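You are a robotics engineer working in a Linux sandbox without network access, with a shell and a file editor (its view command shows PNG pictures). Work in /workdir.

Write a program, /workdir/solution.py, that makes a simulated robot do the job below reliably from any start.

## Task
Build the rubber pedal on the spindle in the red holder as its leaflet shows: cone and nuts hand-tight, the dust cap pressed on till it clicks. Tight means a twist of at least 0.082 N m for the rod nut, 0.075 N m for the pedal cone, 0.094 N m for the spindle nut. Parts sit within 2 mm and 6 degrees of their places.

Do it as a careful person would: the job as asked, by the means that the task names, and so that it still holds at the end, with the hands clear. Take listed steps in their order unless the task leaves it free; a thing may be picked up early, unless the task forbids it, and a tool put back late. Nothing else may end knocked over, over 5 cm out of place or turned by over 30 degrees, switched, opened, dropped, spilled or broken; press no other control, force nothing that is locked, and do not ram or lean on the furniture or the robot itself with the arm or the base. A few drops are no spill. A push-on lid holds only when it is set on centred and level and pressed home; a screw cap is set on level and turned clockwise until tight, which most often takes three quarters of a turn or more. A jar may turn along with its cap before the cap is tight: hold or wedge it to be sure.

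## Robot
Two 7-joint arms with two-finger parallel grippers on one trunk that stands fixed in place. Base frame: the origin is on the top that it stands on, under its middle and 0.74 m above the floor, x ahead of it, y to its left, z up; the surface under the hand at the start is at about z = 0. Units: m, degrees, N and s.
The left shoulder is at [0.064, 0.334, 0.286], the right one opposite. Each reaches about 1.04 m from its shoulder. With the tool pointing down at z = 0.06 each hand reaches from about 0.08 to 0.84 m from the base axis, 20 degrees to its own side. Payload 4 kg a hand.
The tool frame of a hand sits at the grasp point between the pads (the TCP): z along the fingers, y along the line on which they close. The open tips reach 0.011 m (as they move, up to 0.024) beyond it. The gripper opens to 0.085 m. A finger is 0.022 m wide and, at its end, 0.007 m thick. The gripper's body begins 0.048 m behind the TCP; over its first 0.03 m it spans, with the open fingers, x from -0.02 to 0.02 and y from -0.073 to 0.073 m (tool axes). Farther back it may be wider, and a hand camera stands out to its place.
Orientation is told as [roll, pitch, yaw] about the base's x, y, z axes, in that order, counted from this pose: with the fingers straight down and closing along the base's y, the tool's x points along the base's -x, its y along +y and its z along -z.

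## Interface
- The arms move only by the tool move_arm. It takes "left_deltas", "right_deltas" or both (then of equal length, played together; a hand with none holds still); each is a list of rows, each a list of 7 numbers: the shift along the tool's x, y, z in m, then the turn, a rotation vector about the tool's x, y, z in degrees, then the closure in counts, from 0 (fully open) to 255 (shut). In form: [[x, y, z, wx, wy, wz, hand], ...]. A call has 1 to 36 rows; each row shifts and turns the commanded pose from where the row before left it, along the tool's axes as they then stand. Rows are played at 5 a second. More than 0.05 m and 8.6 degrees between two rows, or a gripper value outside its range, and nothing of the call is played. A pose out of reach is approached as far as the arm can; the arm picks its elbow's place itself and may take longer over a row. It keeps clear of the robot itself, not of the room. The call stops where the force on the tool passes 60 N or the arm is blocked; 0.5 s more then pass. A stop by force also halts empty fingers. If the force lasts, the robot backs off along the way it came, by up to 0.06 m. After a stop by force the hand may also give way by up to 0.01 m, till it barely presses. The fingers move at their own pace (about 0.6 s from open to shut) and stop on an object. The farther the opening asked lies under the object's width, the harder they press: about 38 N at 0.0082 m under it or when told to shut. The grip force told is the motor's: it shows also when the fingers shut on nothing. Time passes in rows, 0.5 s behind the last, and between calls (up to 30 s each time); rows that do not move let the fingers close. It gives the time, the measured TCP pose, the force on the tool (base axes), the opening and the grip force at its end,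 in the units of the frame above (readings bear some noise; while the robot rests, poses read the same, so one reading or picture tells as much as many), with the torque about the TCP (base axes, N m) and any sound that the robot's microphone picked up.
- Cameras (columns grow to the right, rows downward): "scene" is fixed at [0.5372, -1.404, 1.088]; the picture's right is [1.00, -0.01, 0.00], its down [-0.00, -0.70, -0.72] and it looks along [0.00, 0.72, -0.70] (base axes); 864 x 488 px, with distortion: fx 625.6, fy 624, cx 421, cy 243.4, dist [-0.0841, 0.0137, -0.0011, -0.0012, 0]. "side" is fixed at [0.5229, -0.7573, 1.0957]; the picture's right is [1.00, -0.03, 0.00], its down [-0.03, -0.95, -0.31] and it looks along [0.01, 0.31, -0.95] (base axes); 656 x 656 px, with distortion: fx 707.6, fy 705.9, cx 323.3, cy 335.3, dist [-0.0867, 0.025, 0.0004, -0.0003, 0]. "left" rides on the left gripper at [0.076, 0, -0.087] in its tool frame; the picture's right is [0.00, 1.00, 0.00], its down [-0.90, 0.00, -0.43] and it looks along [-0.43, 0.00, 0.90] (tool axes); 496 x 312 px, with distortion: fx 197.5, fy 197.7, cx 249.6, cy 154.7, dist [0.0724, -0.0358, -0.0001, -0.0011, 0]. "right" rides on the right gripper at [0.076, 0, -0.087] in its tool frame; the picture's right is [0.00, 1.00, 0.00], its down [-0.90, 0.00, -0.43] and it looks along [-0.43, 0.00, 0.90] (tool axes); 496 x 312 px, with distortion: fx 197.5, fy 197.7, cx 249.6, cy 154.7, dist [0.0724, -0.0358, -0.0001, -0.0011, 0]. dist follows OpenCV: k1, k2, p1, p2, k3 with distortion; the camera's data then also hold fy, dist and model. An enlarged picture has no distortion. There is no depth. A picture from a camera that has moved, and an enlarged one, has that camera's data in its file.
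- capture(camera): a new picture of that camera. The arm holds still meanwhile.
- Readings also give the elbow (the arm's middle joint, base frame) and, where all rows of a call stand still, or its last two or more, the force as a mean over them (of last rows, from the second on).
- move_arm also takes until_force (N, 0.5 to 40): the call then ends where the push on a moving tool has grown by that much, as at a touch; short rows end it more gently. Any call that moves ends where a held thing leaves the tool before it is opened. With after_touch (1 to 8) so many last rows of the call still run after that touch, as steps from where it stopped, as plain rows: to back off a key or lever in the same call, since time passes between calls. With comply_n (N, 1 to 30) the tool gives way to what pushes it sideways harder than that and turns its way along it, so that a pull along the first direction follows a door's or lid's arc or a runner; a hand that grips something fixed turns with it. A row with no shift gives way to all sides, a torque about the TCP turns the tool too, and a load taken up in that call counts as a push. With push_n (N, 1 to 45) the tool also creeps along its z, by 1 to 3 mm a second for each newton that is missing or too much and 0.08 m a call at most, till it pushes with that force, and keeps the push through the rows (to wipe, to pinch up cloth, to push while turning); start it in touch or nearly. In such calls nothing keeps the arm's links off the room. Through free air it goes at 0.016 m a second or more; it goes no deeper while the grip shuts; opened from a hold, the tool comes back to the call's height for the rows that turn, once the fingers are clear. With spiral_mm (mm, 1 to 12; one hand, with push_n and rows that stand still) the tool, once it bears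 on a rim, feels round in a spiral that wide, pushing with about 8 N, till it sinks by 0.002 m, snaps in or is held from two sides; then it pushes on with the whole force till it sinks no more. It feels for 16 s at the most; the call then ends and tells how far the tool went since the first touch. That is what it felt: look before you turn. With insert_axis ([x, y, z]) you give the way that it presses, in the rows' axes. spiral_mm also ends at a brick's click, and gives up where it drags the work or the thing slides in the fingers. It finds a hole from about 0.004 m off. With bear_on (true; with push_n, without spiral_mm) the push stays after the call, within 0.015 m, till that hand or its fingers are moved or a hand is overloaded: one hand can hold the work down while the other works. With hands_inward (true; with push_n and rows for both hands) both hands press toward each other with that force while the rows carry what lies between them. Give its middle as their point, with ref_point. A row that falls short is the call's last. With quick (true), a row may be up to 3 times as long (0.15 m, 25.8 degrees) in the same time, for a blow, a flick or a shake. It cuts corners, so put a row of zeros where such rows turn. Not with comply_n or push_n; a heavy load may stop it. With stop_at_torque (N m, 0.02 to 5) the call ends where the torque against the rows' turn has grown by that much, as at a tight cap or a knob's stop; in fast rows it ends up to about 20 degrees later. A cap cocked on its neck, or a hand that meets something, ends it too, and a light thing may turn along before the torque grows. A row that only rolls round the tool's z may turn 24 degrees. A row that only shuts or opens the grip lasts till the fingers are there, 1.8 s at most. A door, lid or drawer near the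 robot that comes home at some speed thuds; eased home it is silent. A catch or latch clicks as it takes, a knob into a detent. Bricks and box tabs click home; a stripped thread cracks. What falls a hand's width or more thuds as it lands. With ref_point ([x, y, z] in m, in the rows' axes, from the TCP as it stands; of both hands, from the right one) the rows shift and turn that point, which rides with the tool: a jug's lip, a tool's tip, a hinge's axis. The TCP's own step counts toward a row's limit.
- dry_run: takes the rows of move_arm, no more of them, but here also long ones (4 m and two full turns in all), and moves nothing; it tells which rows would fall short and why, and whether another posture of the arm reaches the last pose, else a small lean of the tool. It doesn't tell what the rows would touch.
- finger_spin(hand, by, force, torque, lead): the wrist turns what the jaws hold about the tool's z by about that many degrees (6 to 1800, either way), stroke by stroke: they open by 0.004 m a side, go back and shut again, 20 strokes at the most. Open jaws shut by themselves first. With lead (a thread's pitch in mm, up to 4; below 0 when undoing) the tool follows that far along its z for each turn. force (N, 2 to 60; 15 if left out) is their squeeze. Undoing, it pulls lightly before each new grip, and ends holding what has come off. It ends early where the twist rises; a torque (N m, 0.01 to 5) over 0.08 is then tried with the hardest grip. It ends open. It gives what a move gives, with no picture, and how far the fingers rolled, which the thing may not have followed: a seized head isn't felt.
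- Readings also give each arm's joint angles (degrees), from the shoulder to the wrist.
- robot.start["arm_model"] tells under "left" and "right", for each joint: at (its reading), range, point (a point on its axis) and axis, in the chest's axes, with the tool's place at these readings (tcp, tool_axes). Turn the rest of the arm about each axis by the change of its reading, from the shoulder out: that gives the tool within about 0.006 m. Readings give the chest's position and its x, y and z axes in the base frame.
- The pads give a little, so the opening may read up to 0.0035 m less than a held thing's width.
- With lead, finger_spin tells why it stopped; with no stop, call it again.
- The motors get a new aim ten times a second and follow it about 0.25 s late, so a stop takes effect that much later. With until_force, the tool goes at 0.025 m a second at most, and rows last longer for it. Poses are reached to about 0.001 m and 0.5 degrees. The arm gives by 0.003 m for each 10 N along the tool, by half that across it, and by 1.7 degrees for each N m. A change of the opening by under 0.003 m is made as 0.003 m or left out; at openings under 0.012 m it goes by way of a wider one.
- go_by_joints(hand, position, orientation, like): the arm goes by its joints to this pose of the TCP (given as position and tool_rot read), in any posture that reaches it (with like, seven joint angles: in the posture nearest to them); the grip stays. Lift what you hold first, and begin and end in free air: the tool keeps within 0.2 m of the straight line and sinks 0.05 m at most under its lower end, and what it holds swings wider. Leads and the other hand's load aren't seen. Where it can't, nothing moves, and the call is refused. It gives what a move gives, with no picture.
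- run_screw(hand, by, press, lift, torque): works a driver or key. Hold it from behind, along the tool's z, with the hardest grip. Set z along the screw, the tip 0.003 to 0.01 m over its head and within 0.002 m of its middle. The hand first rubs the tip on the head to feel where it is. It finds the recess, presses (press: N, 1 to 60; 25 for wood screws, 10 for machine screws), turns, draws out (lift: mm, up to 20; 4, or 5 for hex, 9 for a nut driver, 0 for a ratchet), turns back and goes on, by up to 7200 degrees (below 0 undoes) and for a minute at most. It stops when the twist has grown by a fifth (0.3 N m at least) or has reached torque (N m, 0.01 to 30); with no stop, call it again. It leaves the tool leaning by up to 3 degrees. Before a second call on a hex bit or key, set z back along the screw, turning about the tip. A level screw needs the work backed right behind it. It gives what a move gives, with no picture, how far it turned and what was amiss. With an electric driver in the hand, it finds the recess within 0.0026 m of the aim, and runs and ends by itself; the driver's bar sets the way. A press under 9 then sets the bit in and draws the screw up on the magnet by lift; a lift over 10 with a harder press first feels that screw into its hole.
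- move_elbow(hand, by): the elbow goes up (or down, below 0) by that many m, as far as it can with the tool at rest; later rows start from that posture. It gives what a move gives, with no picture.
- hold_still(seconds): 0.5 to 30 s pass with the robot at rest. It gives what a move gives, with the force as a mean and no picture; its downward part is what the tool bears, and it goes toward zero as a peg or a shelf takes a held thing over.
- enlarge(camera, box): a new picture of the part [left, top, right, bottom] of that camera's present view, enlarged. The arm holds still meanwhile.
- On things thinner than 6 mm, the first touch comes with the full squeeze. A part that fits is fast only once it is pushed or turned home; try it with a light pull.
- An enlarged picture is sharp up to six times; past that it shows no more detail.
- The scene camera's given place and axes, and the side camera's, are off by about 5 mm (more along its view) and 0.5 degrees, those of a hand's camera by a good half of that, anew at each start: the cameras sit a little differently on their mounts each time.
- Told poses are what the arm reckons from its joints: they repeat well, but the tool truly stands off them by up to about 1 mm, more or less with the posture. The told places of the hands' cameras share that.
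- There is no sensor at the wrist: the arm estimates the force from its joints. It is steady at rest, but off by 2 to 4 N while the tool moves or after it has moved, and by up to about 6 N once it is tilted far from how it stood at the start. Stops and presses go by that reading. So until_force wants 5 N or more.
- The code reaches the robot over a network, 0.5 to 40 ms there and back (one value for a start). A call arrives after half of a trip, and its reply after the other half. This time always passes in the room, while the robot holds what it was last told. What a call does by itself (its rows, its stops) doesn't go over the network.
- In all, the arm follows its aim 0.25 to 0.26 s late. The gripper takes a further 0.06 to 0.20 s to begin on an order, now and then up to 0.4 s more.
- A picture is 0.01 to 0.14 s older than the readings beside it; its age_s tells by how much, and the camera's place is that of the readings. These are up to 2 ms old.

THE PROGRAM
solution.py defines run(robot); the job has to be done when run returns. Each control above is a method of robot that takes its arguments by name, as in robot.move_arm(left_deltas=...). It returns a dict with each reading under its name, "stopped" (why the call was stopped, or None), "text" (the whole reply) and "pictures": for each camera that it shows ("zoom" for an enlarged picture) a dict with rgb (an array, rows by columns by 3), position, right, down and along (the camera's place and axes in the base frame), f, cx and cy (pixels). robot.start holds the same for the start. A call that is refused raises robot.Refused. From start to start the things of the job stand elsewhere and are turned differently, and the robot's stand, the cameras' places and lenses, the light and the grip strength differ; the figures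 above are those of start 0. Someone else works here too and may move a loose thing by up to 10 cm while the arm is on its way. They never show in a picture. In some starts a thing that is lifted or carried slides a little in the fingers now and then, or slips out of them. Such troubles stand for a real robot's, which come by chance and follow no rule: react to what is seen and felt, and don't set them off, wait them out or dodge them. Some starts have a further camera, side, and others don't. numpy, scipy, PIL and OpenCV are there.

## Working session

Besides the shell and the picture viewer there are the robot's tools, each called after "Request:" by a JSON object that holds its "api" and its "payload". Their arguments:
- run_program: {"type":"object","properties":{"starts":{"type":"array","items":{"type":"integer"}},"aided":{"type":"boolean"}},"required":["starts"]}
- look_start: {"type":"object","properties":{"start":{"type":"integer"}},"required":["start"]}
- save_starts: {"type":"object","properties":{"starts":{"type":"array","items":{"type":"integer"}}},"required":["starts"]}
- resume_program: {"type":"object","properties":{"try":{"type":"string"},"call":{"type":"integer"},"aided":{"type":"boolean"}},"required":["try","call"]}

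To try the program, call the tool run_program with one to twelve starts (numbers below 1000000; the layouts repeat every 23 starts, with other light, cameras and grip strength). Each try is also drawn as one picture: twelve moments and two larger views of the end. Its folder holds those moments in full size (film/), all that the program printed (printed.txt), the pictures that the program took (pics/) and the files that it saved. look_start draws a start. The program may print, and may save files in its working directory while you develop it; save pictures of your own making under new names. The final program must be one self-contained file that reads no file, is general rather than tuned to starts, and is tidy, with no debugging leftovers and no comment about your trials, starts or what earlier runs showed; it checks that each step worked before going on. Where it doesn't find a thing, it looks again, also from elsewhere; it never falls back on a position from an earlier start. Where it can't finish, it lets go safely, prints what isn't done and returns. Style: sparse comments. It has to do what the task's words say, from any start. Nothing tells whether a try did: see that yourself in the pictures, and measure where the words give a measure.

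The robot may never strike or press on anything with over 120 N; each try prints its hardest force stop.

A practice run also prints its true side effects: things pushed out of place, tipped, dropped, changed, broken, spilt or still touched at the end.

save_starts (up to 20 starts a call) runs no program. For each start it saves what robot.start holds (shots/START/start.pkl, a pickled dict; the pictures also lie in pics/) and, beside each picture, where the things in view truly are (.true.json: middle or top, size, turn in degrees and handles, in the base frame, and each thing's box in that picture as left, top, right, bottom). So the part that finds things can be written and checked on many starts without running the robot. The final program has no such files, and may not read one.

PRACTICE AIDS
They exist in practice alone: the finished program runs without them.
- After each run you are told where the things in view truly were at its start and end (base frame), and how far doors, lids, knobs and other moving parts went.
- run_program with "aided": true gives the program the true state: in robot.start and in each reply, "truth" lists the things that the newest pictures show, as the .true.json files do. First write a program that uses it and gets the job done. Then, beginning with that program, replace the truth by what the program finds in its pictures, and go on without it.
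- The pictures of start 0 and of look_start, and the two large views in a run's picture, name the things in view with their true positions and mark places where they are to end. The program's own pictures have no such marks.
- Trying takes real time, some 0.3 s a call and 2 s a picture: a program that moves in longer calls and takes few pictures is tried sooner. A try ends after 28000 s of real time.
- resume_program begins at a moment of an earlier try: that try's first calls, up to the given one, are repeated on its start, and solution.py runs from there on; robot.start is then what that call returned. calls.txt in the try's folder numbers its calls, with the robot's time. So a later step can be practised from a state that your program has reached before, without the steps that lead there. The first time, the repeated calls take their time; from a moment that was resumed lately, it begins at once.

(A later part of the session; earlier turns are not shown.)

```bash
cd /workdir && for s in 24 25 26 27 28 29 30 31 32 33 35 36; do echo "--- $s"; grep -E "examine|TRUTH|RESCUE" runs/034_start$s/log.txt | sed -e 's/np.float64//g' -e 's/\[[0-9]*\] //' -e "s/[()']//g" -e 's/  */ /g' | awk '/^examine/{if(l)print l; l=$0; next}{l=l" "$0}END{print l}' | cut -c9-190; done
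```

```text
--- 24
race cup Fallen [-195.9 59.68 10.88] 18.43 0.44 {Kind: 0.22, Fallen: 0.44, Inverted: 0.18} 3 #31  TRUTH [-199.7 59.5 13.6] tilt 90 | off [0.2 0.5 9.2]
race cup Fallen [-184.14 60.84 7.27] 41.91 0.00 {Kind: 0.0, Fallen: 0.0, Inverted: 0.0} 3 #34  TRUTH [-184.2 39.7 5.6] tilt 0 | off None
race cup Kind [-184.05 39.32 -0.01] 0.00 0.82 {Kind: 0.82, Fallen: 0.09, Inverted: 0} 3 #40  TRUTH [-184.2 39.7 5.6] tilt 0 | off [-0.1 -0.3 -0.1]
race cup Kind [ 62.13 -49.25 -0.03] 0.00 0.82 {Kind: 0.82, Fallen: 0.16, Inverted: 0} 3 #50  TRUTH [ 62.4 -49.2 5.6] tilt 0 | off [-0.2 0.2 -0.1]
race cup Inverted [150.84 -5.01 -1.36] 0.00 0.72 {Kind: 0.5, Fallen: 0.15, Inverted: 0.72} 3 #60  TRUTH [150.9 -4.9 5.6] tilt 180 | off [-0.1 -0.1 -1.5]
race cup Fallen [-182.57 61.91 10.98] 20.12 0.45 {Kind: 0.16, Fallen: 0.45, Inverted: 0.14} 3 #63  TRUTH [-178.5 60.9 13.6] tilt 90 | off [0.4 0.1 9.2]
race cup Fallen [-180.51 63.35 11.22] 22.47 0.44 {Kind: 0.23, Fallen: 0.44, Inverted: 0.18} 3 #69  TRUTH [-175.6 63.7 13.6] tilt 90 | off [0.2 0.3 9.3]
race cup Fallen [-219.99 60.09 19.07] 70.36 0.00 {Kind: 0.0, Fallen: 0.0, Inverted: 0.0} 3 #72  TRUTH [-225.1 83.6 5.6] tilt 0 | off None
race cup Kind [-225.19 83.5 0.07] 0.00 0.82 {Kind: 0.82, Fallen: 0.15, Inverted: 0} 3 #78  TRUTH [-225.1 83.6 5.6] tilt 0 | off [-0.1 0. -0. ]
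rod nut Kind [-67.35 -26.38 -0.07] 0.00 0.91 {Kind: 0.91} 3 #93  TRUTH [-67.6 -26.3 4.6] tilt 0 | off [ 0.2 -0.2 -0.7]
rod nut Kind [-67.32 -26.49 -0.37] 0.00 0.89 {Kind: 0.89} 3 #97  TRUTH [-67.6 -26.3 4.6] tilt 0 | off [ 0.1 -0.3 -1. ]
rod nut Kind [-21.56 53.26 0.07] 0.00 0.86 {Kind: 0.86} 3 #107  TRUTH [-21.5 53.5 4.6] tilt 180 | off [-0.2 -0.1 -0.5]
rod nut Kind [-23.56 -43.63 0.75] 0.00 0.85 {Kind: 0.85} 3 #122
rod nut Kind [-82.1 -97.54 -0.45] 0.00 0.83 {Kind: 0.83} 3 #132
reflector Fallen [68.81 15.39 4.65] 11.82 0.91 {Fallen: 0} 3 #154
reflector Fallen [68.98 15.42 4.51] 11.80 0.92 {Fallen: 0} 3 #157
reflector Fallen [68.98 15.25 5.47] 11.92 0.92 {Fallen: 0} 3 #160
reflector Fallen [-118.25 38.96 -0.3 ] 0.00 0.93 {Fallen: 0} 3 #163
reflector Fallen [-173.32 -168.57 0.64] 0.00 0.93 {Fallen: 0} 3 #173
ball race Kind [-137.89 -110.2 10.31] 0.00 0.61 {Kind: 0.61} 3 #188  if part.lost and not anyself.examinepart, point for point in self.arrivalsviews, part.kind.upright.radius:
--- 25
cone Fallen [-141.28 22.59 7.01] 15.70 0.37 {Kind: 0, Fallen: 0.37, Inverted: 0.32} 3 #31  TRUTH [-140.1 21.7 8.8] tilt 90 | off None
cone Fallen [-140.41 17.88 6.77] 17.99 0.38 {Kind: 0, Fallen: 0.38, Inverted: 0.33} 3 #34  TRUTH [-140.1 21.7 8.8] tilt 90 | off None  if part.lost and not anyself.examinepart, point
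--- 26
dust cap Fallen [ 58.33 -120.72 1.97] 0.00 0.63 {Kind: 0.18, Fallen: 0.63, Inverted: 0.22} 3 #31
dust cap Inverted [ 58.95 -119.35 -1.21] 0.00 0.84 {Kind: 0.77, Fallen: 0.28, Inverted: 0.84} 3 #36
dust cap Fallen [ 59.55 -123.9 -1.99] 0.00 0.63 {Kind: 0.28, Fallen: 0.63, Inverted: 0.26} 3 #39
dust cap Fallen [ 49.62 -125.91 6.98] 28.12 0.64 {Kind: 0.3, Fallen: 0.64, Inverted: 0.28} 3 #42
dust cap Fallen [ 68.93 -118.47 1.59] 8.59 0.62 {Kind: 0.27, Fallen: 0.62, Inverted: 0.18} 3 #45
dust cap Kind [ 59.58 -120.36 -1.43] 0.00 0.90 {Kind: 0.9, Fallen: 0.26, Inverted: 0} 3 #48
dust cap Inverted [ 31.97 -59.33 -1.63] 0.00 0.83 {Kind: 0.73, Fallen: 0.31, Inverted: 0.83} 3 #58
dust cap Fallen [ 59.22 -123.39 0.54] 0.00 0.68 {Kind: 0.27, Fallen: 0.68, Inverted: 0.25} 3 #61
dust cap Fallen [ 60.36 -120.27 0.11] 0.00 0.69 {Kind: 0, Fallen: 0.69, Inverted: 0.14} 3 #64
dust cap Kind [ 60.02 -121.1 -0.93] 0.00 0.92 {Kind: 0.92, Fallen: 0.25, Inverted: 0} 3 #67
dust cap Fallen [-25.61 -66.7 18.56] 26.74 0.46 {Kind: 0.37, Fallen: 0.46, Inverted: 0.39} 3 #77
dust cap Fallen [-14.79 -47.08 3.03] 20.14 0.49 {Kind: 0.34, Fallen: 0.49, Inverted: 0.33} 3 #84
dust cap Fallen [ 64.57 -117.41 0.54] 9.82 0.55 {Kind: 0.29, Fallen: 0.55, Inverted: 0} 3 #88
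dust cap Fallen [ 62.81 -119.25 1.27] 9.40 0.55 {Kind: 0.24, Fallen: 0.55, Inverted: 0.28} 3 #91
dust cap Fallen [ 58.68 -123.06 -0.92] 0.00 0.60 {Kind: 0.44, Fallen: 0.6, Inverted: 0.38} 3 #94
dust cap Fallen [ 53.74 -126.57 2.4 ] 14.48 0.68 {Kind: 0.4, Fallen: 0.68, Inverted: 0.37} 3 #97
dust cap Fallen [ 66.46 -118.54 2.83] 17.48 0.66 {Kind: 0.32, Fallen: 0.66, Inverted: 0.34} 3 #100
dust cap Fallen [ 59.29 -119.13 1.5 ] 7.10 0.67 {Kind: 0.25, Fallen: 0.67, Inverted: 0.2} 3 #103
dust cap Fallen [ 61.02 -119.47 1.79] 7.51 0.65 {Kind: 0.22, Fallen: 0.65, Inverted: 0.17} 3 #106
dust cap Fallen [ 64.57 -119.04 1.25] 8.09 0.71 {Kind: 0.28, Fallen: 0.71, Inverted: 0.23} 3 #109
dust cap Fallen [ 61.23 -118.09 1.85] 7.23 0.68 {Kind: 0.23, Fallen: 0.68, Inverted: 0.2} 3 #112
dust cap Fallen [ 56.76 -119.83 0.1 ] 0.00 0.72 {Kind: 0.3, Fallen: 0.72, Inverted: 0.19} 3 #115
dust cap Fallen [ 58.55 -119.67 1.13] 0.00 0.71 {Kind: 0.32, Fallen: 0.71, Inverted: 0.33} 3 #118
dust cap Fallen [ 64.24 -120.18 1.54] 8.14 0.64 {Kind: 0.22, Fallen: 0.64, Inverted: 0.21} 3 #121
dust cap Fallen [ 63.56 -120.24 1.76] 8.13 0.65 {Kind: 0.26, Fallen: 0.65, Inverted: 0.22} 3 #124
dust cap Fallen [ 59.38 -120.28 1.85] 0.00 0.65 {Kind: 0.28, Fallen: 0.65, Inverted: 0.23} 3 #127
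dust cap Fallen [ 61.34 -119.58 0.16] 0.00 0.65 {Kind: 0.26, Fallen: 0.65, Inverted: 0.27} 3 #130
dust cap Fallen [ 63.97 -122.31 1.48] 7.36 0.65 {Kind: 0.3, Fallen: 0.65, Inverted: 0.28} 3 #133
dust cap Fallen [ 59.47 -121.78 2.05] 0.00 0.66 {Kind: 0.29, Fallen: 0.66, Inverted: 0.27} 3 #136
dust cap Kind [ 59.14 -119.64 -0.89] 0.00 0.92 {Kind: 0.92, Fallen: 0.23, Inverted: 0} 3 #139
spindle nut Kind [-118.85 77.79 -0.82] 0.00 0.90 {Kind: 0.9} 3 #154  TRUTH [-117.6 76.8 3.4] tilt 0 | off [-0.2 1.6 -0.8]
spindle nut Kind [72.31 64.36 3.61] 43.07 0.55 {Kind: 0.55} 3 #164  TRUTH [69.7 63. 6.4] tilt 43 | off [ 1.1 0.8 -0.3]
spindle nut Kind [71.94 64.07 4.04] 43.25 0.73 {Kind: 0.73} 3 #167  TRUTH [69.7 63. 6.4] tilt 43 | off [0.6 0.8 0.1]
spindle nut Kind [139.89 -82.13 -0.51] 0.00 0.86 {Kind: 0.86} 3 #170  TRUTH [140.1 -82.8 3.4] tilt 0 | off [ 0.3 0.7 -0.5]
ball race Kind [-169.8 -164.76 10.03] 0.00 0.39 {Kind: 0.39} 3 #185  TRUTH [-210.8 -165.5 20.4] tilt 0 | off None  TRUTH [-49.4 -90.9 1.4] tilt 0 | off None  RESCUE  if part.lost and
--- 27
race cup Fallen [ 174.38 -140.47 10.53] 18.03 0.47 {Kind: 0.02, Fallen: 0.47, Inverted: 0.2} 3 #31  TRUTH [ 178.2 -141.3 13.4] tilt 90 | off [0.3 0.3 9.1]
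race cup Fallen [ 177.27 -133.93 11.03] 21.66 0.46 {Kind: 0.12, Fallen: 0.46, Inverted: 0.19} 3 #37  TRUTH [ 179.6 -138.4 13.4] tilt 90 | off [0.5 0.3 9.3]
race cup Fallen [ 182.37 -147.49 18.42] 40.62 0.20 {Kind: 0.18, Fallen: 0.2, Inverted: 0.13} 3 #43  TRUTH [ 185.3 -138.4 13.4] tilt 90 | off None  if part.lost and not anyself.examin
--- 28
cone Kind [-96.72 39.66 0.02] 0.00 0.76 {Kind: 0.76, Fallen: 0.27, Inverted: 0.41} 3 #34  TRUTH [-97.6 39.7 7.3] tilt 0 | off [ 0.6 -0.7 -0.5]
cone Kind [-109.52 17.81 -0.13] 0.00 0.71 {Kind: 0.71, Fallen: 0.31, Inverted: 0.39} 3 #44  TRUTH [-109.5 17.8 7.3] tilt 0 | off [ 0. 0. -0.6]
cone Fallen [-100.1 -10.07 3.29] 9.51 0.49 {Kind: 0.32, Fallen: 0.49, Inverted: 0.26} 3 #54  TRUTH [-100.9 -9.1 9.3] tilt 90 | off [-0.3 0.2 3.3]
cone Fallen [-140.52 38.4 6.02] 0.00 0.38 {Kind: 0.3, Fallen: 0.38, Inverted: 0.28} 3 #57  TRUTH [-141.4 38.1 10.3] tilt 90 | off None  if part.lost and not anyself.examinepart, poin
--- 29
cone Fallen [ 100.65 -140.79 2.71] 0.00 0.46 {Kind: 0.28, Fallen: 0.46, Inverted: 0.27} 3 #31  TRUTH [ 100.8 -140.4 9.1] tilt 90 | off [-0.3 -0.2 3. ]
cone Fallen [ 95.4 -142.72 12.06] 30.33 0.35 {Kind: 0.12, Fallen: 0.35, Inverted: 0.23} 3 #34  TRUTH [ 100.1 -139.7 9.1] tilt 90 | off None  if part.lost and not anyself.examinepart,
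--- 30
dust cap Fallen [-140.02 41.51 1.46] 0.00 0.69 {Kind: 0.37, Fallen: 0.69, Inverted: 0.34} 3 #31
dust cap Inverted [-140.48 40.3 -0.88] 0.00 0.88 {Kind: 0.78, Fallen: 0.34, Inverted: 0.88} 3 #36
dust cap Fallen [-136.67 19.64 -0.97] 0.00 0.72 {Kind: 0.41, Fallen: 0.72, Inverted: 0.4} 3 #39
dust cap Kind [-137.79 38.34 -0.24] 0.00 0.92 {Kind: 0.92, Fallen: 0.36, Inverted: 0.32} 3 #42
dust cap Kind [408.41 -49.04 -0.25] 9.51 0.57 {Kind: 0.57, Fallen: 0.27, Inverted: 0} 3 #59
dust cap Kind [-140.62 39.02 -1.26] 0.00 0.46 {Kind: 0.46, Fallen: 0.24, Inverted: 0} 3 #62
ball race Kind [-252.8 -141.58 -0.19] 0.00 0.56 {Kind: 0.56} 3 #78  TRUTH [-252.4 -142. 2.9] tilt 180 | off [ 0. 0.6 -1.5]
ball race Kind [-267.39 -158.84 6.03] 32.20 0.32 {Kind: 0.32} 3 #95  TRUTH [-267.9 -157.6 8.9] tilt 147 | off None  if part.lost and not anyself.examinepart, point for point in self.
--- 31
race cup Fallen [-140.76 59.05 -2.54] 0.00 0.45 {Kind: 0.27, Fallen: 0.45, Inverted: 0.23} 3 #31  TRUTH [-139.8 58.6 13.7] tilt 90 | off [-0.4 1. -3.7]
race cup Fallen [-136.01 58.4 10.49] 21.97 0.49 {Kind: 0.2, Fallen: 0.49, Inverted: 0.29} 3 #34  TRUTH [-139.8 58.6 13.7] tilt 90 | off [-0.1 1. 8.4]
race cup Kind [-150.92 71.71 30.6 ] 73.51 0.03 {Kind: 0.03, Fallen: 0.0, Inverted: 0.0} 3 #37  TRUTH [-160.3 74.9 5.7] tilt 0 | off None
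race cup Kind [-162. 75.09 0.96] 0.00 0.85 {Kind: 0.85, Fallen: 0.13, Inverted: 0} 3 #43  TRUTH [-160.3 74.9 5.7] tilt 0 | off [-1.1 1.3 0.7]
race cup Kind [168.61 -54.4 1.29] 10.38 0.76 {Kind: 0.76, Fallen: 0.11, Inverted: 0} 3 #60  TRUTH [169.9 -54.5 7.7] tilt 11 | off [ 0.1 1.2 -1. ]
race cup Kind [-140.24 61.32 1.82] 0.00 0.82 {Kind: 0.82, Fallen: 0.15, Inverted: 0} 3 #63  TRUTH [-139.1 60.8 5.7] tilt 0 | off [-0.4 1.2 1.6]
race cup Inverted [ 89.16 -80.05 -1.26] 0.00 0.79 {Kind: 0, Fallen: 0.13, Inverted: 0.79} 3 #73  TRUTH [ 90.7 -81.4 5.7] tilt 180 | off [-0.1 2. -1.5]
race cup Fallen [-203.12 60.93 11.28] 21.13 0.47 {Kind: 0.19, Fallen: 0.47, Inverted: 0.17} 3 #76  TRUTH [-197.8 61.5 13.7] tilt 90 | off [-0.1 1.2 9.3]  if part.lost and not anyself
--- 32
dust cap Fallen [-137.1 59.72 0.46] 6.33 0.64 {Kind: 0.48, Fallen: 0.64, Inverted: 0.35} 3 #31
dust cap Inverted [-122.96 41.21 -0.63] 0.00 0.83 {Kind: 0.81, Fallen: 0.33, Inverted: 0.83} 3 #36
dust cap Fallen [ 177.71 -139.34 1.4 ] 0.00 0.71 {Kind: 0.27, Fallen: 0.71, Inverted: 0.27} 3 #39
dust cap Kind [-119.63 39.48 -0.06] 0.00 0.90 {Kind: 0.9, Fallen: 0.32, Inverted: 0} 3 #42
dust cap Inverted [ -3.49 -83.38 -1.1 ] 0.00 0.85 {Kind: 0.73, Fallen: 0.3, Inverted: 0.85} 3 #52
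dust cap Fallen [ 178.23 -136.28 -0.42] 0.00 0.76 {Kind: 0.28, Fallen: 0.76, Inverted: 0.25} 3 #55
dust cap Fallen [-140.37 36.32 1.05] 9.86 0.71 {Kind: 0.43, Fallen: 0.71, Inverted: 0.17} 3 #58
dust cap Kind [-120.9 59.35 -0.1 ] 0.00 0.90 {Kind: 0.9, Fallen: 0.3, Inverted: 0} 3 #61
dust cap Inverted [-236.55 -177.83 6.46] 0.00 0.64 {Kind: 0, Fallen: 0, Inverted: 0.64} 3 #71
dust cap Fallen [ 174.27 -138.39 -1.43] 0.00 0.67 {Kind: 0.32, Fallen: 0.67, Inverted: 0.36} 3 #74
dust cap Fallen [-138.17 39.37 2. ] 0.00 0.75 {Kind: 0.27, Fallen: 0.75, Inverted: 0.25} 3 #77
dust cap Fallen [-140.23 40.41 1.24] 0.00 0.72 {Kind: 0.26, Fallen: 0.72, Inverted: 0.35} 3 #80
dust cap Fallen [-145.72 30.75 6.44] 27.26 0.71 {Kind: 0.37, Fallen: 0.71, Inverted: 0.33} 3 #83
dust cap Fallen [-145.13 32.37 6.47] 26.44 0.71 {Kind: 0.38, Fallen: 0.71, Inverted: 0.27} 3 #86
dust cap Fallen [ 201.92 -136.21 1.28] 8.90 0.63 {Kind: 0.27, Fallen: 0.63, Inverted: 0} 3 #89
dust cap Inverted [-138.82 58.89 -0.72] 0.00 0.86 {Kind: 0.74, Fallen: 0.32, Inverted: 0.86} 3 #92
dust cap Fallen [ 177.76 -139.2 -0.73] 0.00 0.71 {Kind: 0.29, Fallen: 0.71, Inverted: 0.32} 3 #95
dust cap Kind [-120.65 39.51 0.05] 0.00 0.89 {Kind: 0.89, Fallen: 0.31, Inverted: 0} 3 #98
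spindle nut Kind [ 95.06 -82.51 -0.17] 0.00 0.91 {Kind: 0.91} 3 #113  TRUTH [ 95. -80.9 4.5] tilt 0 | off [-1. -1.2 -1.2]
spindle nut Kind [ 247.53 -164.2 0.08] 0.00 0.80 {Kind: 0.8} 3 #123  TRUTH [ 247.5 -163.3 4.5] tilt 0 | off [-0.7 -0.7 -1. ]
race cup Kind [ 40.24 -91.32 -0.31] 0.00 0.84 {Kind: 0.84, Fallen: 0.12, Inverted: 0} 3 #138  TRUTH [ 40.5 -90. 5.5] tilt 0 | off [-1.1 -0.7 -0.3]
race cup Kind [ 44.27 -58.11 -0.16] 0.00 0.85 {Kind: 0.85, Fallen: 0.17, Inverted: 0} 3 #148  TRUTH [ 44.1 -56.8 5.5] tilt 0 | off [-0.8 -1.1 -0.2]
tread block Fallen [-155.01 -39.28 0.49] 0.00 0.80 {Fallen: 0.8} 3 #171  TRUTH [-155.3 -38. 13.5] tilt 90 | off [-0.7 -1.1 -0.8]
tread block Fallen [-179.79 -78.86 0.38] 0.00 0.91 {Fallen: 0.91} 3 #176  TRUTH [-179.4 -77.6 13.5] tilt 90 | off [-1.2 -0.6 -0.9]
cone Kind [ 93.24 -58.34 -0.13] 0.00 0.79 {Kind: 0.79, Fallen: 0.3, Inverted: 0.41} 3 #192  TRUTH [ 93.6 -56.9 7.5] tilt 0 | off [-1.3 -0.8 -0.9]
cone Inverted [111.7 -75.56 -0.39] 0.00 0.67 {Kind: 0.57, Fallen: 0.28, Inverted: 0.67} 3 #202  TRUTH [111.9 -73.9 7.5] tilt 180 | off [-1.4 -1. -1.1]
cone Fallen [119.25 -82.91 9.82] 15.87 0.42 {Kind: 0.27, Fallen: 0.42, Inverted: 0.32} 3 #205  TRUTH [121.1 -80.3 9.5] tilt 90 | off [-0.6 -0.4 9.4]
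cone Fallen [124.82 -76.38 10.05] 26.94 0.46 {Kind: 0.25, Fallen: 0.46, Inverted: 0.29} 3 #208  TRUTH [122.5 -77.5 9.5] tilt 90 | off [-1.9 -0.6 8.9]
cone Fallen [113.19 -84.91 10.64] 29.12 0.47 {Kind: 0.31, Fallen: 0.47, Inverted: 0.3} 3 #211  TRUTH [117.6 -81. 9.5] tilt 90 | off [-1.4 -0.5 9.3]
cone Fallen [121.17 -79.91 9.97] 15.51 0.41 {Kind: 0.25, Fallen: 0.41, Inverted: 0.28} 3 #214  TRUTH [123.2 -76.7 9.5] tilt 90 | off [-1.2 -1.1 9.5]
cone Fallen [220.95 -58.66 2.5 ] 0.00 0.42 {Kind: 0.22, Fallen: 0.42, Inverted: 0.3} 3 #217  TRUTH [220.9 -57.1 9.5] tilt 90 | off [-1. -1.1 2.4]
cone Kind [119.97 -79.94 -0.2 ] 0.00 0.82 {Kind: 0.82, Fallen: 0.34, Inverted: 0.42} 3 #220  TRUTH [120.4 -78.2 7.5] tilt 0 | off [-1.6 -0.9 -1. ]
--- 33
dust cap Fallen [ -45.18 -119.89 2.21] 11.23 0.66 {Kind: 0.32, Fallen: 0.66, Inverted: 0} 3 #31
dust cap Fallen [ -40.77 -120.47 -1.4 ] 0.00 0.73 {Kind: 0.42, Fallen: 0.73, Inverted: 0.5} 3 #36
dust cap Inverted [ -41.57 -117.51 -1.16] 0.00 0.85 {Kind: 0.71, Fallen: 0.34, Inverted: 0.85} 3 #39
dust cap Fallen [ -44.83 -119.37 1.02] 12.14 0.67 {Kind: 0.37, Fallen: 0.67, Inverted: 0.42} 3 #42
dust cap Kind [ -39.8 -119.74 -0.83] 0.00 0.92 {Kind: 0.92, Fallen: 0.31, Inverted: 0} 3 #45
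dust cap Inverted [ 93.6 -67.85 -0.82] 0.00 0.87 {Kind: 0.74, Fallen: 0.36, Inverted: 0.87} 3 #55
dust cap Fallen [ -39.94 -122.33 -2.89] 0.00 0.74 {Kind: 0.34, Fallen: 0.74, Inverted: 0.34} 3 #58
dust cap Kind [ -41.65 -116.34 -0.21] 0.00 0.89 {Kind: 0.89, Fallen: 0.3, Inverted: 0} 3 #61
dust cap Inverted [ 1.55 -131.48 -1.22] 0.00 0.86 {Kind: 0.74, Fallen: 0.35, Inverted: 0.86} 3 #71
dust cap Fallen [ -42.01 -118.1 -0.55] 0.00 0.70 {Kind: 0.36, Fallen: 0.7, Inverted: 0.35} 3 #74
dust cap Fallen [ -40.31 -120.4 1.22] 0.00 0.75 {Kind: 0.48, Fallen: 0.75, Inverted: 0.51} 3 #77
dust cap Fallen [ -39.87 -121.58 1.48] 0.00 0.78 {Kind: 0.46, Fallen: 0.78, Inverted: 0.52} 3 #80
dust cap Fallen [ -38.79 -119.38 -0.46] 0.00 0.70 {Kind: 0.31, Fallen: 0.7, Inverted: 0.39} 3 #83
dust cap Fallen [ -45.16 -123.51 2.87] 14.03 0.70 {Kind: 0.38, Fallen: 0.7, Inverted: 0.43} 3 #86
dust cap Fallen [ -42.92 -120.72 -0.43] 0.00 0.73 {Kind: 0.41, Fallen: 0.73, Inverted: 0.31} 3 #89
dust cap Kind [ -39.17 -120.85 -0.6 ] 0.00 0.92 {Kind: 0.92, Fallen: 0.27, Inverted: 0.36} 3 #92
barrel Fallen [-121.02 -38.26 4.3 ] 14.93 0.77 {Fallen: 0.77} 3 #107  TRUTH [-118.7 -38.3 14.1] tilt 80 | off [ 0.3 0.7 -1.8]
barrel Fallen [-195.96 -22.47 7.44] 29.47 0.72 {Fallen: 0.72} 3 #118  TRUTH [-202.2 -21.6 15.1] tilt 102 | off [ 1.9 -1.4 -0.4]  TRUTH [-202.2 -20.2 15.1] tilt 101 | off None
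barrel Fallen [-199.52 -19.81 2.79] 15.76 0.71 {Fallen: 0.71} 3 #127  TRUTH [-202.2 -20.2 15.1] tilt 101 | off [ 0.7 0.1 -4.3]  TRUTH [-201.5 -18.1 14.1] tilt 101 | off None
barrel Fallen [-199.4 -18.32 3.38] 14.49 0.70 {Fallen: 0.7} 3 #136  TRUTH [-201.5 -18.1 14.1] tilt 101 | off [-0. -0. -2.7]
barrel Fallen [-210.72 -3.42 11.24] 24.83 0.29 {Fallen: 0.29} 3 #139  TRUTH [-201.5 -16.6 14.1] tilt 100 | off None
barrel Fallen [-195.92 -18.06 6.84] 27.50 0.71 {Fallen: 0.71} 3 #145  TRUTH [-201.5 -16.6 14.1] tilt 100 | off [ 1.2 -1.5 0.1]
barrel Fallen [-207.78 5.1 -1.63] 0.00 0.29 {Fallen: 0.29} 3 #148  TRUTH [-201.5 -15.2 14.1] tilt 100 | off None
barrel Fallen [-195.72 -15.77 7.12] 28.07 0.71 {Fallen: 0.71} 3 #154  TRUTH [-201.5 -15.2 14.1] tilt 100 | off [ 1.8 -1.1 0.4]
barrel Fallen [-220.35 0.03 23.74] 41.55 0.13 {Fallen: 0.13} 3 #157  TRUTH [-200.8 -14.5 14.1] tilt 100 | off None
barrel Fallen [-196.85 -13.32 2.74] 23.64 0.71 {Fallen: 0.71} 3 #163  TRUTH [-200.8 -14.5 14.1] tilt 100 | off [ 1.2 0.4 -3.7]
barrel Fallen [-213.73 8.48 8.12] 14.28 0.09 {Fallen: 0.09} 3 #166  TRUTH [-201.5 -13.8 14.1] tilt 100 | off None
barrel Fallen [-199.16 -13.3 2.78] 13.88 0.70 {Fallen: 0.7} 3 #172  TRUTH [-201.5 -13.8 14.1] tilt 100 | off [ 0.7 0.2 -3.2]  TRUTH [-202.9 -11. 14.1] tilt 99 | off None
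barrel Fallen [-204.17 -9.84 1.98] 0.00 0.72 {Fallen: 0.72} 3 #181  TRUTH [-202.9 -11. 14.1] tilt 99 | off [-0.1 1.7 -3.8]
barrel Fallen [-184.69 36.9 0.58] 0.00 0.06 {Fallen: 0.06} 3 #184  TRUTH [-202.2 -4.6 9.1] tilt 90 | off None  TRUTH [-202.2 -4.6 9.1] tilt 90 | off None
barrel Fallen [-196.1 -3.32 1.82] 31.84 0.76 {Fallen: 0.76} 3 #196  TRUTH [-202.2 -4.6 9.1] tilt 90 | off [ 1.9 -0.6 -0.2]
barrel Fallen [-220.31 10.27 11.65] 15.61 0.10 {Fallen: 0.1} 3 #199  TRUTH [-202.9 -3.9 8.1] tilt 90 | off None
barrel Fallen [-203.26 -3.33 -1.3 ] 0.00 0.71 {Fallen: 0.71} 3 #205  TRUTH [-202.9 -3.9 8.1] tilt 90 | off [ 0.2 0.7 -1.1]
barrel Fallen [-223.35 12.42 6.07] 0.00 0.10 {Fallen: 0.1} 3 #208  TRUTH [-202.2 -3.2 8.1] tilt 90 | off None
barrel Fallen [-203.67 -2.87 -0.55] 0.00 0.65 {Fallen: 0.65} 3 #214  TRUTH [-202.2 -3.2 8.1] tilt 90 | off [-0.8 1.3 -0.3]
barrel Fallen [-223.43 9.2 17.03] 26.09 0.09 {Fallen: 0.09} 3 #217  TRUTH [-202.9 -2.5 8.1] tilt 90 | off None
barrel Fallen [-195.2 -1.62 3.41] 38.56 0.76 {Fallen: 0.76} 3 #223  TRUTH [-202.9 -2.5 8.1] tilt 90 | off [ 2.1 -1.5 1.8]
barrel Fallen [-221.13 12.92 8.86] 12.87 0.09 {Fallen: 0.09} 3 #226  TRUTH [-202.9 -1.1 8.1] tilt 90 | off None
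barrel Fallen [-200.3 -0.47 0.97] 13.23 0.65 {Fallen: 0.65} 3 #232  TRUTH [-202.9 -1.1 8.1] tilt 90 | off [ 0.8 -0.2 1. ]
barrel Fallen [-224.07 11.36 7.75] 11.39 0.08 {Fallen: 0.08} 3 #235  TRUTH [-202.9 0.3 8.1] tilt 90 | off None
barrel Fallen [-203.43 0.31 1. ] 0.00 0.67 {Fallen: 0.67} 3 #241  TRUTH [-202.9 0.3 8.1] tilt 90 | off [-0.3 0.3 1.2]  TRUTH [-202.9 0.3 8.1] tilt 90 | off None
barrel Fallen [-203.8 0.89 -1. ] 0.00 0.68 {Fallen: 0.68} 3 #250  TRUTH [-202.9 0.3 8.1] tilt 90 | off [-0.2 1. -0.8]  TRUTH [-205.1 6.7 8.1] tilt 90 | off None
barrel Fallen [-197.23 8.31 3.24] 38.11 0.70 {Fallen: 0.7} 3 #259  TRUTH [-205.1 6.7 8.1] tilt 90 | off [ 2.7 -1.2 1.7]  TRUTH [-207.9 13.7 8.1] tilt 90 | off None
barrel Fallen [-209.44 14.5 0.72] 0.00 0.66 {Fallen: 0.66} 3 #268  TRUTH [-207.9 13.7 8.1] tilt 90 | off [-0.5 1.6 1. ]
barrel Fallen [159.49 -38.23 -1.25] 0.00 0.84 {Fallen: 0.84} 3 #271  TRUTH [158.5 -38.7 8.1] tilt 90 | off [ 1. -0.4 -1. ]
--- 35
dust cap Fallen [ 141.56 -139.7 0.43] 0.00 0.62 {Kind: 0.32, Fallen: 0.62, Inverted: 0.25} 3 #31
dust cap Fallen [ 136.89 -142.04 3. ] 11.26 0.53 {Kind: 0.31, Fallen: 0.53, Inverted: 0.36} 3 #36
dust cap Inverted [ 139. -139.64 -1.24] 0.00 0.83 {Kind: 0.74, Fallen: 0.34, Inverted: 0.83} 3 #39
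dust cap Fallen [ 137.33 -138.74 -0.6 ] 0.00 0.74 {Kind: 0.29, Fallen: 0.74, Inverted: 0.27} 3 #42
dust cap Kind [ 141.87 -141.32 -0.44] 0.00 0.90 {Kind: 0.9, Fallen: 0.26, Inverted: 0.36} 3 #45
dust cap Fallen [73.8 36.41 0.55] 0.00 0.71 {Kind: 0.36, Fallen: 0.71, Inverted: 0.39} 3 #55
dust cap Fallen [ 139.13 -141.38 0.62] 0.00 0.71 {Kind: 0.35, Fallen: 0.71, Inverted: 0.35} 3 #60
dust cap Kind [ 141.61 -141.23 -0.67] 0.00 0.86 {Kind: 0.86, Fallen: 0.27, Inverted: 0.46} 3 #63
dust cap Fallen [ 1.7 -86.78 1.18] 0.00 0.78 {Kind: 0.34, Fallen: 0.78, Inverted: 0.35} 3 #73
dust cap Inverted [ 140.64 -140.49 -0.52] 0.00 0.80 {Kind: 0.79, Fallen: 0.31, Inverted: 0.8} 3 #78
dust cap Fallen [ 139.86 -138.66 -0.21] 0.00 0.79 {Kind: 0.3, Fallen: 0.79, Inverted: 0.27} 3 #81
dust cap Inverted [ 146.05 -168.66 -1.34] 0.00 0.87 {Kind: 0.73, Fallen: 0.31, Inverted: 0.87} 3 #87
dust cap Fallen [ 135.91 -138.74 -0.75] 0.00 0.74 {Kind: 0.35, Fallen: 0.74, Inverted: 0.34} 3 #90
dust cap Fallen [ 152.21 -144.37 5.65] 27.18 0.62 {Kind: 0.3, Fallen: 0.62, Inverted: 0.23} 3 #93
dust cap Fallen [ 141.12 -139.79 2.6 ] 11.07 0.64 {Kind: 0.31, Fallen: 0.64, Inverted: 0} 3 #96
dust cap Fallen [ 136.34 -142.02 4. ] 12.89 0.59 {Kind: 0.32, Fallen: 0.59, Inverted: 0.34} 3 #99
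dust cap Fallen [ 150.51 -142.46 4.86] 22.64 0.60 {Kind: 0.32, Fallen: 0.6, Inverted: 0.27} 3 #102
dust cap Fallen [ 146.96 -138.75 1.06] 0.00 0.66 {Kind: 0.37, Fallen: 0.66, Inverted: 0.34} 3 #105
dust cap Kind [ 141.03 -139.94 -0.2 ] 0.00 0.89 {Kind: 0.89, Fallen: 0.24, Inverted: 0} 3 #108
brass washer Kind [ -32.67 -151.05 15.57] 37.75 0.72 {Kind: 0.72} 3 #123  TRUTH [ -34.2 -149.4 16.5] tilt 143 | off [ 0.1 -1.7 -0.2]
brass washer Kind [ -29.29 -144.62 9.33] 0.00 0.89 {Kind: 0.89} 3 #129  TRUTH [ -30. -143.7 11.5] tilt 180 | off [-0.1 -1.1 -1.2]  TRUTH [ -29.3 -143. 11.5] tilt 180 | off None
brass washer Kind [ -28.94 -145.31 9.75] 0.00 0.89 {Kind: 0.89} 3 #136  TRUTH [ -29.3 -144.4 11.5] tilt 180 | off [-0.4 -0.9 -0.8]  TRUTH [ -29.3 -144.4 11.5] tilt 180 | off None
brass washer Kind [ -28.47 -144.34 9.51] 0.00 0.87 {Kind: 0.87} 3 #150  TRUTH [ -29.3 -143. 11.5] tilt 180 | off [-0.4 -1.5 -1. ]
brass washer Kind [ -28.35 -144.79 9.57] 0.00 0.87 {Kind: 0.87} 3 #164  TRUTH [ -28.6 -143.7 11.5] tilt 180 | off [-0.6 -0.9 -1. ]  if part.lost and not anyself.examinepart, point fo
--- 36
race cup Fallen [-155.61 59.61 8.73] 32.45 0.46 {Kind: 0.15, Fallen: 0.46, Inverted: 0.14} 3 #31  TRUTH [-160.8 60.1 13.6] tilt 90 | off [-2.4 -0.4 5.8]
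race cup Fallen [-157.28 55.74 11.51] 17.61 0.49 {Kind: 0.15, Fallen: 0.49, Inverted: 0.18} 3 #34  TRUTH [-160.8 58.7 13.6] tilt 90 | off [-0.3 -0.8 9.9]
race cup Fallen [-181.21 59.76 27.11] 42.33 0.09 {Kind: -0.0, Fallen: 0.09, Inverted: 0.0} 3 #37  TRUTH [-190.5 75.6 5.6] tilt 0 | off None
race cup Kind [-189.65 75.14 0.85] 0.00 0.83 {Kind: 0.83, Fallen: 0.17, Inverted: 0} 3 #43  TRUTH [-190.5 75.6 5.6] tilt 0 | off [ 0.3 -0.9 0.8]
race cup Inverted [65.13 49.61 -1.37] 0.00 0.72 {Kind: 0, Fallen: 0.15, Inverted: 0.72} 3 #53  TRUTH [64.8 50.2 5.6] tilt 180 | off [-0.2 -0.6 -1.5]
race cup Inverted [40.65 99.54 0.62] 0.00 0.00 {Kind: -0.0, Fallen: -0.0, Inverted: 0.0} 3 #56  TRUTH [64.8 50.2 5.6] tilt 180 | off None
race cup Inverted [65.14 49.83 -0.4 ] 0.00 0.73 {Kind: 0.43, Fallen: 0.16, Inverted: 0.73} 3 #62  TRUTH [64.8 50.2 5.6] tilt 180 | off [-0. -0.5 -0.5]
race cup Inverted [65.02 49.74 -1.01] 0.00 0.74 {Kind: 0.48, Fallen: 0.19, Inverted: 0.74} 3 #65  TRUTH [64.8 50.2 5.6] tilt 180 | off [-0.2 -0.5 -1.1]
race cup Kind [45.55 94.67 -1.01] 0.00 0.00 {Kind: 0.0, Fallen: -0.0, Inverted: 0.0} 3 #68  TRUTH [64.8 50.2 5.6] tilt 180 | off None
race cup Inverted [65.34 49.67 -1.26] 0.00 0.73 {Kind: 0, Fallen: 0.15, Inverted: 0.73} 3 #74  TRUTH [64.8 50.2 5.6] tilt 180 | off [-0. -0.7 -1.3]
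race cup Fallen [ 41.98 107.1 11.6 ] 0.00 0.00 {Kind: 0, Fallen: 0.0, Inverted: 0.0} 3 #77  TRUTH [64.8 50.2 5.6] tilt 180 | off None
race cup Inverted [65.09 49.9 -0.78] 0.00 0.73 {Kind: 0, Fallen: 0.15, Inverted: 0.73} 3 #83  TRUTH [64.8 50.2 5.6] tilt 180 | off [-0. -0.4 -0.9]
race cup Kind [35.81 95.67 1.72] 0.00 0.00 {Kind: 0.0, Fallen: -0.0, Inverted: -0.0} 3 #86  TRUTH [64.8 50.2 5.6] tilt 180 | off None
race cup Inverted [65.36 49.78 -0.26] 0.00 0.74 {Kind: 0, Fallen: 0.18, Inverted: 0.74} 3 #92  TRUTH [64.8 50.2 5.6] tilt 180 | off [ 0.1 -0.7 -0.4]
race cup Inverted [64.83 49.84 -1.5 ] 0.00 0.74 {Kind: 0.47, Fallen: 0.13, Inverted: 0.74} 3 #95  TRUTH [64.8 50.2 5.6] tilt 180 | off [-0.2 -0.3 -1.6]
race cup Inverted [38.52 98.64 2.99] 0.00 0.00 {Kind: -0.0, Fallen: -0.0, Inverted: 0.0} 3 #98  TRUTH [64.8 50.2 5.6] tilt 180 | off None
race cup Inverted [65.18 50.01 -0.56] 0.00 0.73 {Kind: 0.42, Fallen: 0.15, Inverted: 0.73} 3 #104  TRUTH [64.8 50.2 5.6] tilt 180 | off [ 0.1 -0.4 -0.6]
race cup Inverted [30.54 96.99 6.44] 0.00 0.00 {Kind: 0.0, Fallen: -0.0, Inverted: 0.0} 3 #107  TRUTH [64.8 50.2 5.6] tilt 180 | off None
race cup Inverted [65.35 50. -1.32] 0.00 0.72 {Kind: 0.53, Fallen: 0.13, Inverted: 0.72} 3 #113  TRUTH [64.8 50.2 5.6] tilt 180 | off [ 0.2 -0.5 -1.4]
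race cup Kind [31.95 92.69 4.18] 0.00 0.00 {Kind: 0.0, Fallen: -0.0, Inverted: 0.0} 3 #116  TRUTH [64.8 50.2 5.6] tilt 180 | off None
race cup Inverted [65.17 49.88 -1.42] 0.00 0.74 {Kind: 0, Fallen: 0.15, Inverted: 0.74} 3 #122  TRUTH [64.8 50.2 5.6] tilt 180 | off [ 0. -0.5 -1.5]
race cup Fallen [17.06 89.54 20.19] 70.00 -0.00 {Kind: -0.0, Fallen: -0.0, Inverted: -0.0} 3 #125  TRUTH [64.8 50.2 5.6] tilt 180 | off None
race cup Inverted [65.22 49.73 -0.69] 0.00 0.74 {Kind: 0, Fallen: 0.04, Inverted: 0.74} 3 #131  TRUTH [64.8 50.2 5.6] tilt 180 | off [-0. -0.6 -0.8]
race cup Fallen [ 44.1 107.16 3.69] 0.00 0.00 {Kind: -0.0, Fallen: 0.0, Inverted: 0.0} 3 #134  TRUTH [64.8 50.2 5.6] tilt 180 | off None
race cup Inverted [65.03 49.84 -1.54] 0.00 0.70 {Kind: 0, Fallen: 0.08, Inverted: 0.7} 3 #140  TRUTH [64.8 50.2 5.6] tilt 180 | off [-0.1 -0.4 -1.6]
race cup Fallen [29.32 98.26 6.34] 0.00 0.00 {Kind: -0.0, Fallen: 0.0, Inverted: -0.0} 3 #143  TRUTH [64.8 50.2 5.6] tilt 180 | off None
race cup Inverted [65.21 49.6 -1.09] 0.00 0.70 {Kind: 0.42, Fallen: 0.13, Inverted: 0.7} 3 #149  TRUTH [64.8 50.2 5.6] tilt 180 | off [-0.1 -0.7 -1.2]
race cup Fallen [ 43.79 107.24 5.8 ] 0.00 0.00 {Kind: -0.0, Fallen: 0.0, Inverted: 0.0} 3 #152  TRUTH [64.8 50.2 5.6] tilt 180 | off None
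race cup Inverted [65.12 49.77 -0.75] 0.00 0.72 {Kind: 0, Fallen: 0.15, Inverted: 0.72} 3 #158  TRUTH [64.8 50.2 5.6] tilt 180 | off [-0.1 -0.5 -0.8]
race cup Fallen [29.27 96.49 3.64] 0.00 0.00 {Kind: 0.0, Fallen: 0.0, Inverted: -0.0} 3 #161  TRUTH [64.8 50.2 5.6] tilt 180 | off None
race cup Inverted [65.06 49.73 -1.3 ] 0.00 0.66 {Kind: 0.54, Fallen: 0.09, Inverted: 0.66} 3 #167  TRUTH [64.8 50.2 5.6] tilt 180 | off [-0.2 -0.5 -1.4]
race cup Inverted [64.82 49.74 -1.48] 0.00 0.71 {Kind: 0.51, Fallen: 0.16, Inverted: 0.71} 3 #170  TRUTH [64.8 50.2 5.6] tilt 180 | off [-0.3 -0.3 -1.6]
cone Inverted [133.17 69.11 4.46] 0.00 0.00 {Kind: -0.03, Fallen: 0.0, Inverted: 0.0} 3 #175  TRUTH [ 62.5 100.4 7.6] tilt 0 | off None
cone Kind [ 63.5 100.12 0.02] 0.00 0.77 {Kind: 0.77, Fallen: 0.33, Inverted: 0.39} 3 #181  TRUTH [ 62.5 100.4 7.6] tilt 0 | off [ 0.5 -0.9 -0.8]
cone Kind [-160.81 -61.36 23. ] 41.90 -0.02 {Kind: -0.02, Fallen: 0, Inverted: 0} 3 #191  TRUTH [72. 0.7 7.6] tilt 180 | off None
cone Inverted [72.1 -0.11 -0.12] 0.00 0.60 {Kind: 0.59, Fallen: 0.25, Inverted: 0.6} 3 #204  TRUTH [72. 0.7 7.6] tilt 180 | off [-0.5 -0.6 -1. ]
cone Inverted [72.21 -0.14 -0.04] 0.00 0.60 {Kind: 0.58, Fallen: 0.29, Inverted: 0.6} 3 #217  TRUTH [72. 0.7 7.6] tilt 180 | off [-0.5 -0.7 -0.9]  if part.lost and not anyself.examin
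```

```bash
cd /workdir && f(){ sed -e 's/np.float64//g' -e "s/[()']//g" -e 's/  */ /g' -e 's/{.*}//' | grep -vE "TRUTH|SAVED" | cut -c1-${W:-130}; }; echo 36; awk '/DROP race cup/{p=1} p' runs/034_start36/log.txt | f | head -32; echo 33; awk '/DROP barrel edge/{p=1} p' runs/034_start33/log.txt | f | head -26; echo 35; awk '/DROP brass/{p=1} p' runs/034_start35/log.txt | f | head -34; grep -B1 -A3 "DROP tread" runs/034_start35/log.txt | f
```

```text
36
[205] DROP race cup high [ 67.28 25.66 131.1 ]
[210] WORLD race cup [ 739. -329. 5.] holder [64.8 50.2 5.6] yaw 144.00 tilt 180
[232] found race cup Kind 11 [ 739.19 -329.84 -0.59] -1.64 0.92
[238] examine race cup Inverted [65.13 49.61 -1.37] 0.00 0.72  3 #53
[238] drag [-13.09 48.26 0. ] [-29.55 30. 0. ]
[243] STOPPED move_arm stopped in row 3 right hand: the force on the tool changed by as much as was asked; the commanded pose now 
[243] drag touch [ 0.94 1.56 15.08] [0.7 0.4 0.5]
[244] dragged [ 0.64 1.16 15.38] [ 0.9 -0.3 0.3]
[252] examine race cup Inverted [40.65 99.54 0.62] 0.00 0.00  3 #56
[274] found race cup Kind 11 [ 739.34 -328.96 -0.59] 3.60 0.93
[280] examine race cup Inverted [65.14 49.83 -0.4 ] 0.00 0.73  3 #62
[280] drag [-28.8 40.87 0. ] [-29.54 30. 0. ]
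[282] STOPPED move_arm stopped in row 13 right hand: the force on the tool passed its limit at 60 N the readings are from after th
[282] TROUBLE a move was stopped: stopped in row 13 right hand: the force on the tool passed its limit at 60 N the readin
[292] examine race cup Inverted [65.02 49.74 -1.01] 0.00 0.74  3 #65
[292] drag [-13.09 48.26 0. ] [-29.54 30. -0. ]
[297] STOPPED move_arm stopped in row 3 right hand: the force on the tool changed by as much as was asked; the commanded pose now 
[297] drag touch [ 1.43 0.29 15.72] [ 1.6 0. -0.4]
[298] dragged [ 1.33 0.29 15.72] [0.3 0.7 0. ]
[305] examine race cup Kind [45.55 94.67 -1.01] 0.00 0.00  3 #68
[327] found race cup Kind 11 [ 739.64 -328.79 -0.59] 3.68 0.93
[333] examine race cup Inverted [65.34 49.67 -1.26] 0.00 0.73  3 #74
[333] drag [-13.09 48.26 0. ] [-29.56 30. 0. ]
[338] STOPPED move_arm stopped in row 4 right hand: the force on the tool changed by as much as was asked; the commanded pose now 
[338] drag touch [ 1.25 0.77 15.87] [ 0.8 -0.2 0.6]
[339] dragged [ 1.75 0.77 13.47] [-0.5 0.7 0.2]
[346] examine race cup Fallen [ 41.98 107.1 11.6 ] 0.00 0.00  3 #77
[368] found race cup Kind 11 [ 739.83 -329.01 -0.59] 3.55 0.92
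[374] examine race cup Inverted [65.09 49.9 -0.78] 0.00 0.73  3 #83
[374] drag [-28.8 40.87 0. ] [-29.53 30. 0. ]
[378] STOPPED move_arm stopped in row 3 right hand: the force on the tool changed by as much as was asked; the commanded pose now 
[378] drag touch [ 1.47 1.23 14.39] [1.5 0.8 0.6]
33
[572] DROP barrel edge [-202.89 -54.59 36.06]
[577] WORLD pedal barrel [ 500. -190. 15.] holder [-202.2 -21.6 15.1] yaw 155.00 tilt 102
[599] found barrel Fallen 16.60 [ 502.82 -188.42 -0.07] 51.82 0.77
[605] examine barrel Fallen [-195.96 -22.47 7.44] 29.47 0.72  3 #118
[605] drag [-13.12 48.25 0. ] [-11.42 30. 0. ]
[608] STOPPED move_arm stopped in row 19 right hand: the force on the tool changed by as much as was asked; the commanded pose now
[608] drag touch [1.51 0.03 0.7 ] [ 0.3 -1.2 1.4]
[609] dragged [ 0.31 -0.27 0. ] [-0.4 0.9 1.8]
[638] found barrel Fallen 16.60 [ 503.36 -186.99 -0.07] 48.77 0.81
[644] examine barrel Fallen [-199.52 -19.81 2.79] 15.76 0.71  3 #127
[644] drag [-13.12 48.25 0. ] [-11.36 30. -0. ]
[647] STOPPED move_arm stopped in row 14 right hand: the force on the tool changed by as much as was asked; the commanded pose now
[647] drag touch [-0.45 -0.42 4.53] [-0.2 0.8 2. ]
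[648] dragged [-0.35 -0.32 1.53] [ 0.8 -0.3 2.6]
[679] found barrel Fallen 16.60 [ 503.38 -187.37 -0.07] 48.54 0.81
[685] examine barrel Fallen [-199.4 -18.32 3.38] 14.49 0.70  3 #136
[685] drag [-13.12 48.25 0. ] [-11.33 30. -0. ]
[688] STOPPED move_arm stopped in row 15 right hand: the force on the tool changed by as much as was asked; the commanded pose now
[688] drag touch [ 0.28 -0.19 3.34] [1.7 0.1 2.7]
[689] dragged [-1.02 -0.59 1.94] [-1.2 1.6 2.6]
[696] examine barrel Fallen [-210.72 -3.42 11.24] 24.83 0.29  3 #139
[719] found barrel Fallen 16.60 [ 503.38 -186.24 -0.07] 50.79 0.85
[725] examine barrel Fallen [-195.92 -18.06 6.84] 27.50 0.71  3 #145
[725] drag [-13.12 48.25 0. ] [-11.25 30. -0. ]
[728] STOPPED move_arm stopped in row 18 right hand: the force on the tool changed by as much as was asked; the commanded pose now
[728] drag touch [0.71 0.2 0.73] [-0.2 1.5 2.9]
35
[608] DROP brass washer high [ -9.23 -157.71 141.83]
[613] WORLD brass washer [ 528. -401. 16.] holder [ -34.2 -149.4 16.5] yaw 22.00 tilt 143
[635] found brass washer Kind 2 [ 528.81 -401.58 18.45] -10.20 0.64
[641] examine brass washer Kind [ -32.67 -151.05 15.57] 37.75 0.72  3 #123
[641] grip brass washer Kind 236.83 [ 70.41 -12.54 -4.11] 17.40 ready False slant 25.00
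[644] at [-0.49 0.7 -0.04]
[645] gap 8.40 0.00 [ 0.6 -0.9 1.2]
[645] TROUBLE the brass washer was not gripped
[646] WORLD dust seal [ 442. -327. 21.] holder [-147.4 -157.8 21.5] yaw -45.00 tilt 0
[646] WORLD pedal ball race [ 472. -357. 21.] holder [-104.9 -157.8 21.5] yaw -45.00 tilt 0
[646] WORLD pedal ball race [ 500. -386. 21.] holder [ -64.6 -158.6 21.5] yaw -45.00 tilt 0
[646] WORLD brass washer [ 536. -400. 11.] holder [ -29.3 -143. 11.5] yaw 15.00 tilt 180
[672] found brass washer Kind 2 [ 533.31 -400.84 18.45] -7.99 0.74
[678] examine brass washer Kind [ -29.29 -144.62 9.33] 0.00 0.89  3 #129
[678] grip brass washer Kind 10.55 [-10. 0. -0.] 17.40 ready True slant 0.00
[681] hover [ 0.62 -0.46 -0.07] 0.98 #132
[681] both [ 534.93 -401.12 7.89] 0.00 0.75
[685] STOPPED move_arm stopped in row 3 right hand: the force on the tool changed by as much as was asked; the commanded pose now 
[686] STOPPED move_arm stopped in row 3 right hand: the force on the tool changed by as much as was asked; the commanded pose now 
[686] at [ -0.01 -0.43 -13.79]
[686] TROUBLE the fingers met something on their way down
[712] found brass washer Kind 2 [ 535.12 -401.45 18.45] -7.49 0.72
[718] examine brass washer Kind [ -28.94 -145.31 9.75] 0.00 0.89  3 #136
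[718] grip brass washer Kind 14.16 [15. 0. -0.] 17.40 ready True slant 0.00
[721] hover [ 0.42 -0.06 -0.05] 0.83 #139
[721] both [ 534.68 -401.93 8.56] 0.00 0.93
[725] STOPPED move_arm stopped in row 4 right hand: the force on the tool changed by as much as was asked; the commanded pose now 
[726] STOPPED move_arm stopped in row 4 right hand: the force on the tool changed by as much as was asked; the commanded pose now 
[726] at [ 0.12 3.11 -11.92]
[726] TROUBLE the fingers met something on their way down
[802] found brass washer Kind 2 [ 535.64 -393.62 18.45] 0.20 0.55
[808] examine brass washer Kind [ -28.47 -144.34 9.51] 0.00 0.87  3 #150
[808] grip brass washer Kind 13.62 [-90. 5. -0.] 17.40 ready True slant 5.00
[811] hover [-0.26 0.02 -0.07] 0.78 #153
[927] HEARD thud, thud, thud
[927] DROP tread block high [-64.9 -25.68 147.14]
[928] HEARD thud
[932] WORLD tread block [-145. -691. -727.] holder [-305.4 -830.2 -726.5] yaw 90.00 tilt 90
[1004] CRASH Traceback most recent call last:
```

```bash
cd /workdir && cat tmp/mv.py | head -30; ./py tmp/mv.py 4raw 0.75 034_start24:31,32,33,60 034_start25:31,32,33 034_start32:202 034_start26:31,32,34,35,36,37,48,49
```

```text
# mv.py cols scale run:i,j,k run:i ...
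import sys
from vw import *
ims=[];lab=[]
for a in sys.argv[3:]:
    r,idx=a.split(':'); V=load(r)
    for i in eval('['+idx+']'): ims.append(drawn(V[i]) if 'raw' not in sys.argv[1] else drawn({'rgb':V[i]['rgb']})); lab.append(f"{r[-7:]} {i} {V[i]['label']}")
sheet(ims,int(sys.argv[1].replace('raw','')),scale=float(sys.argv[2]),labels=lab)
```

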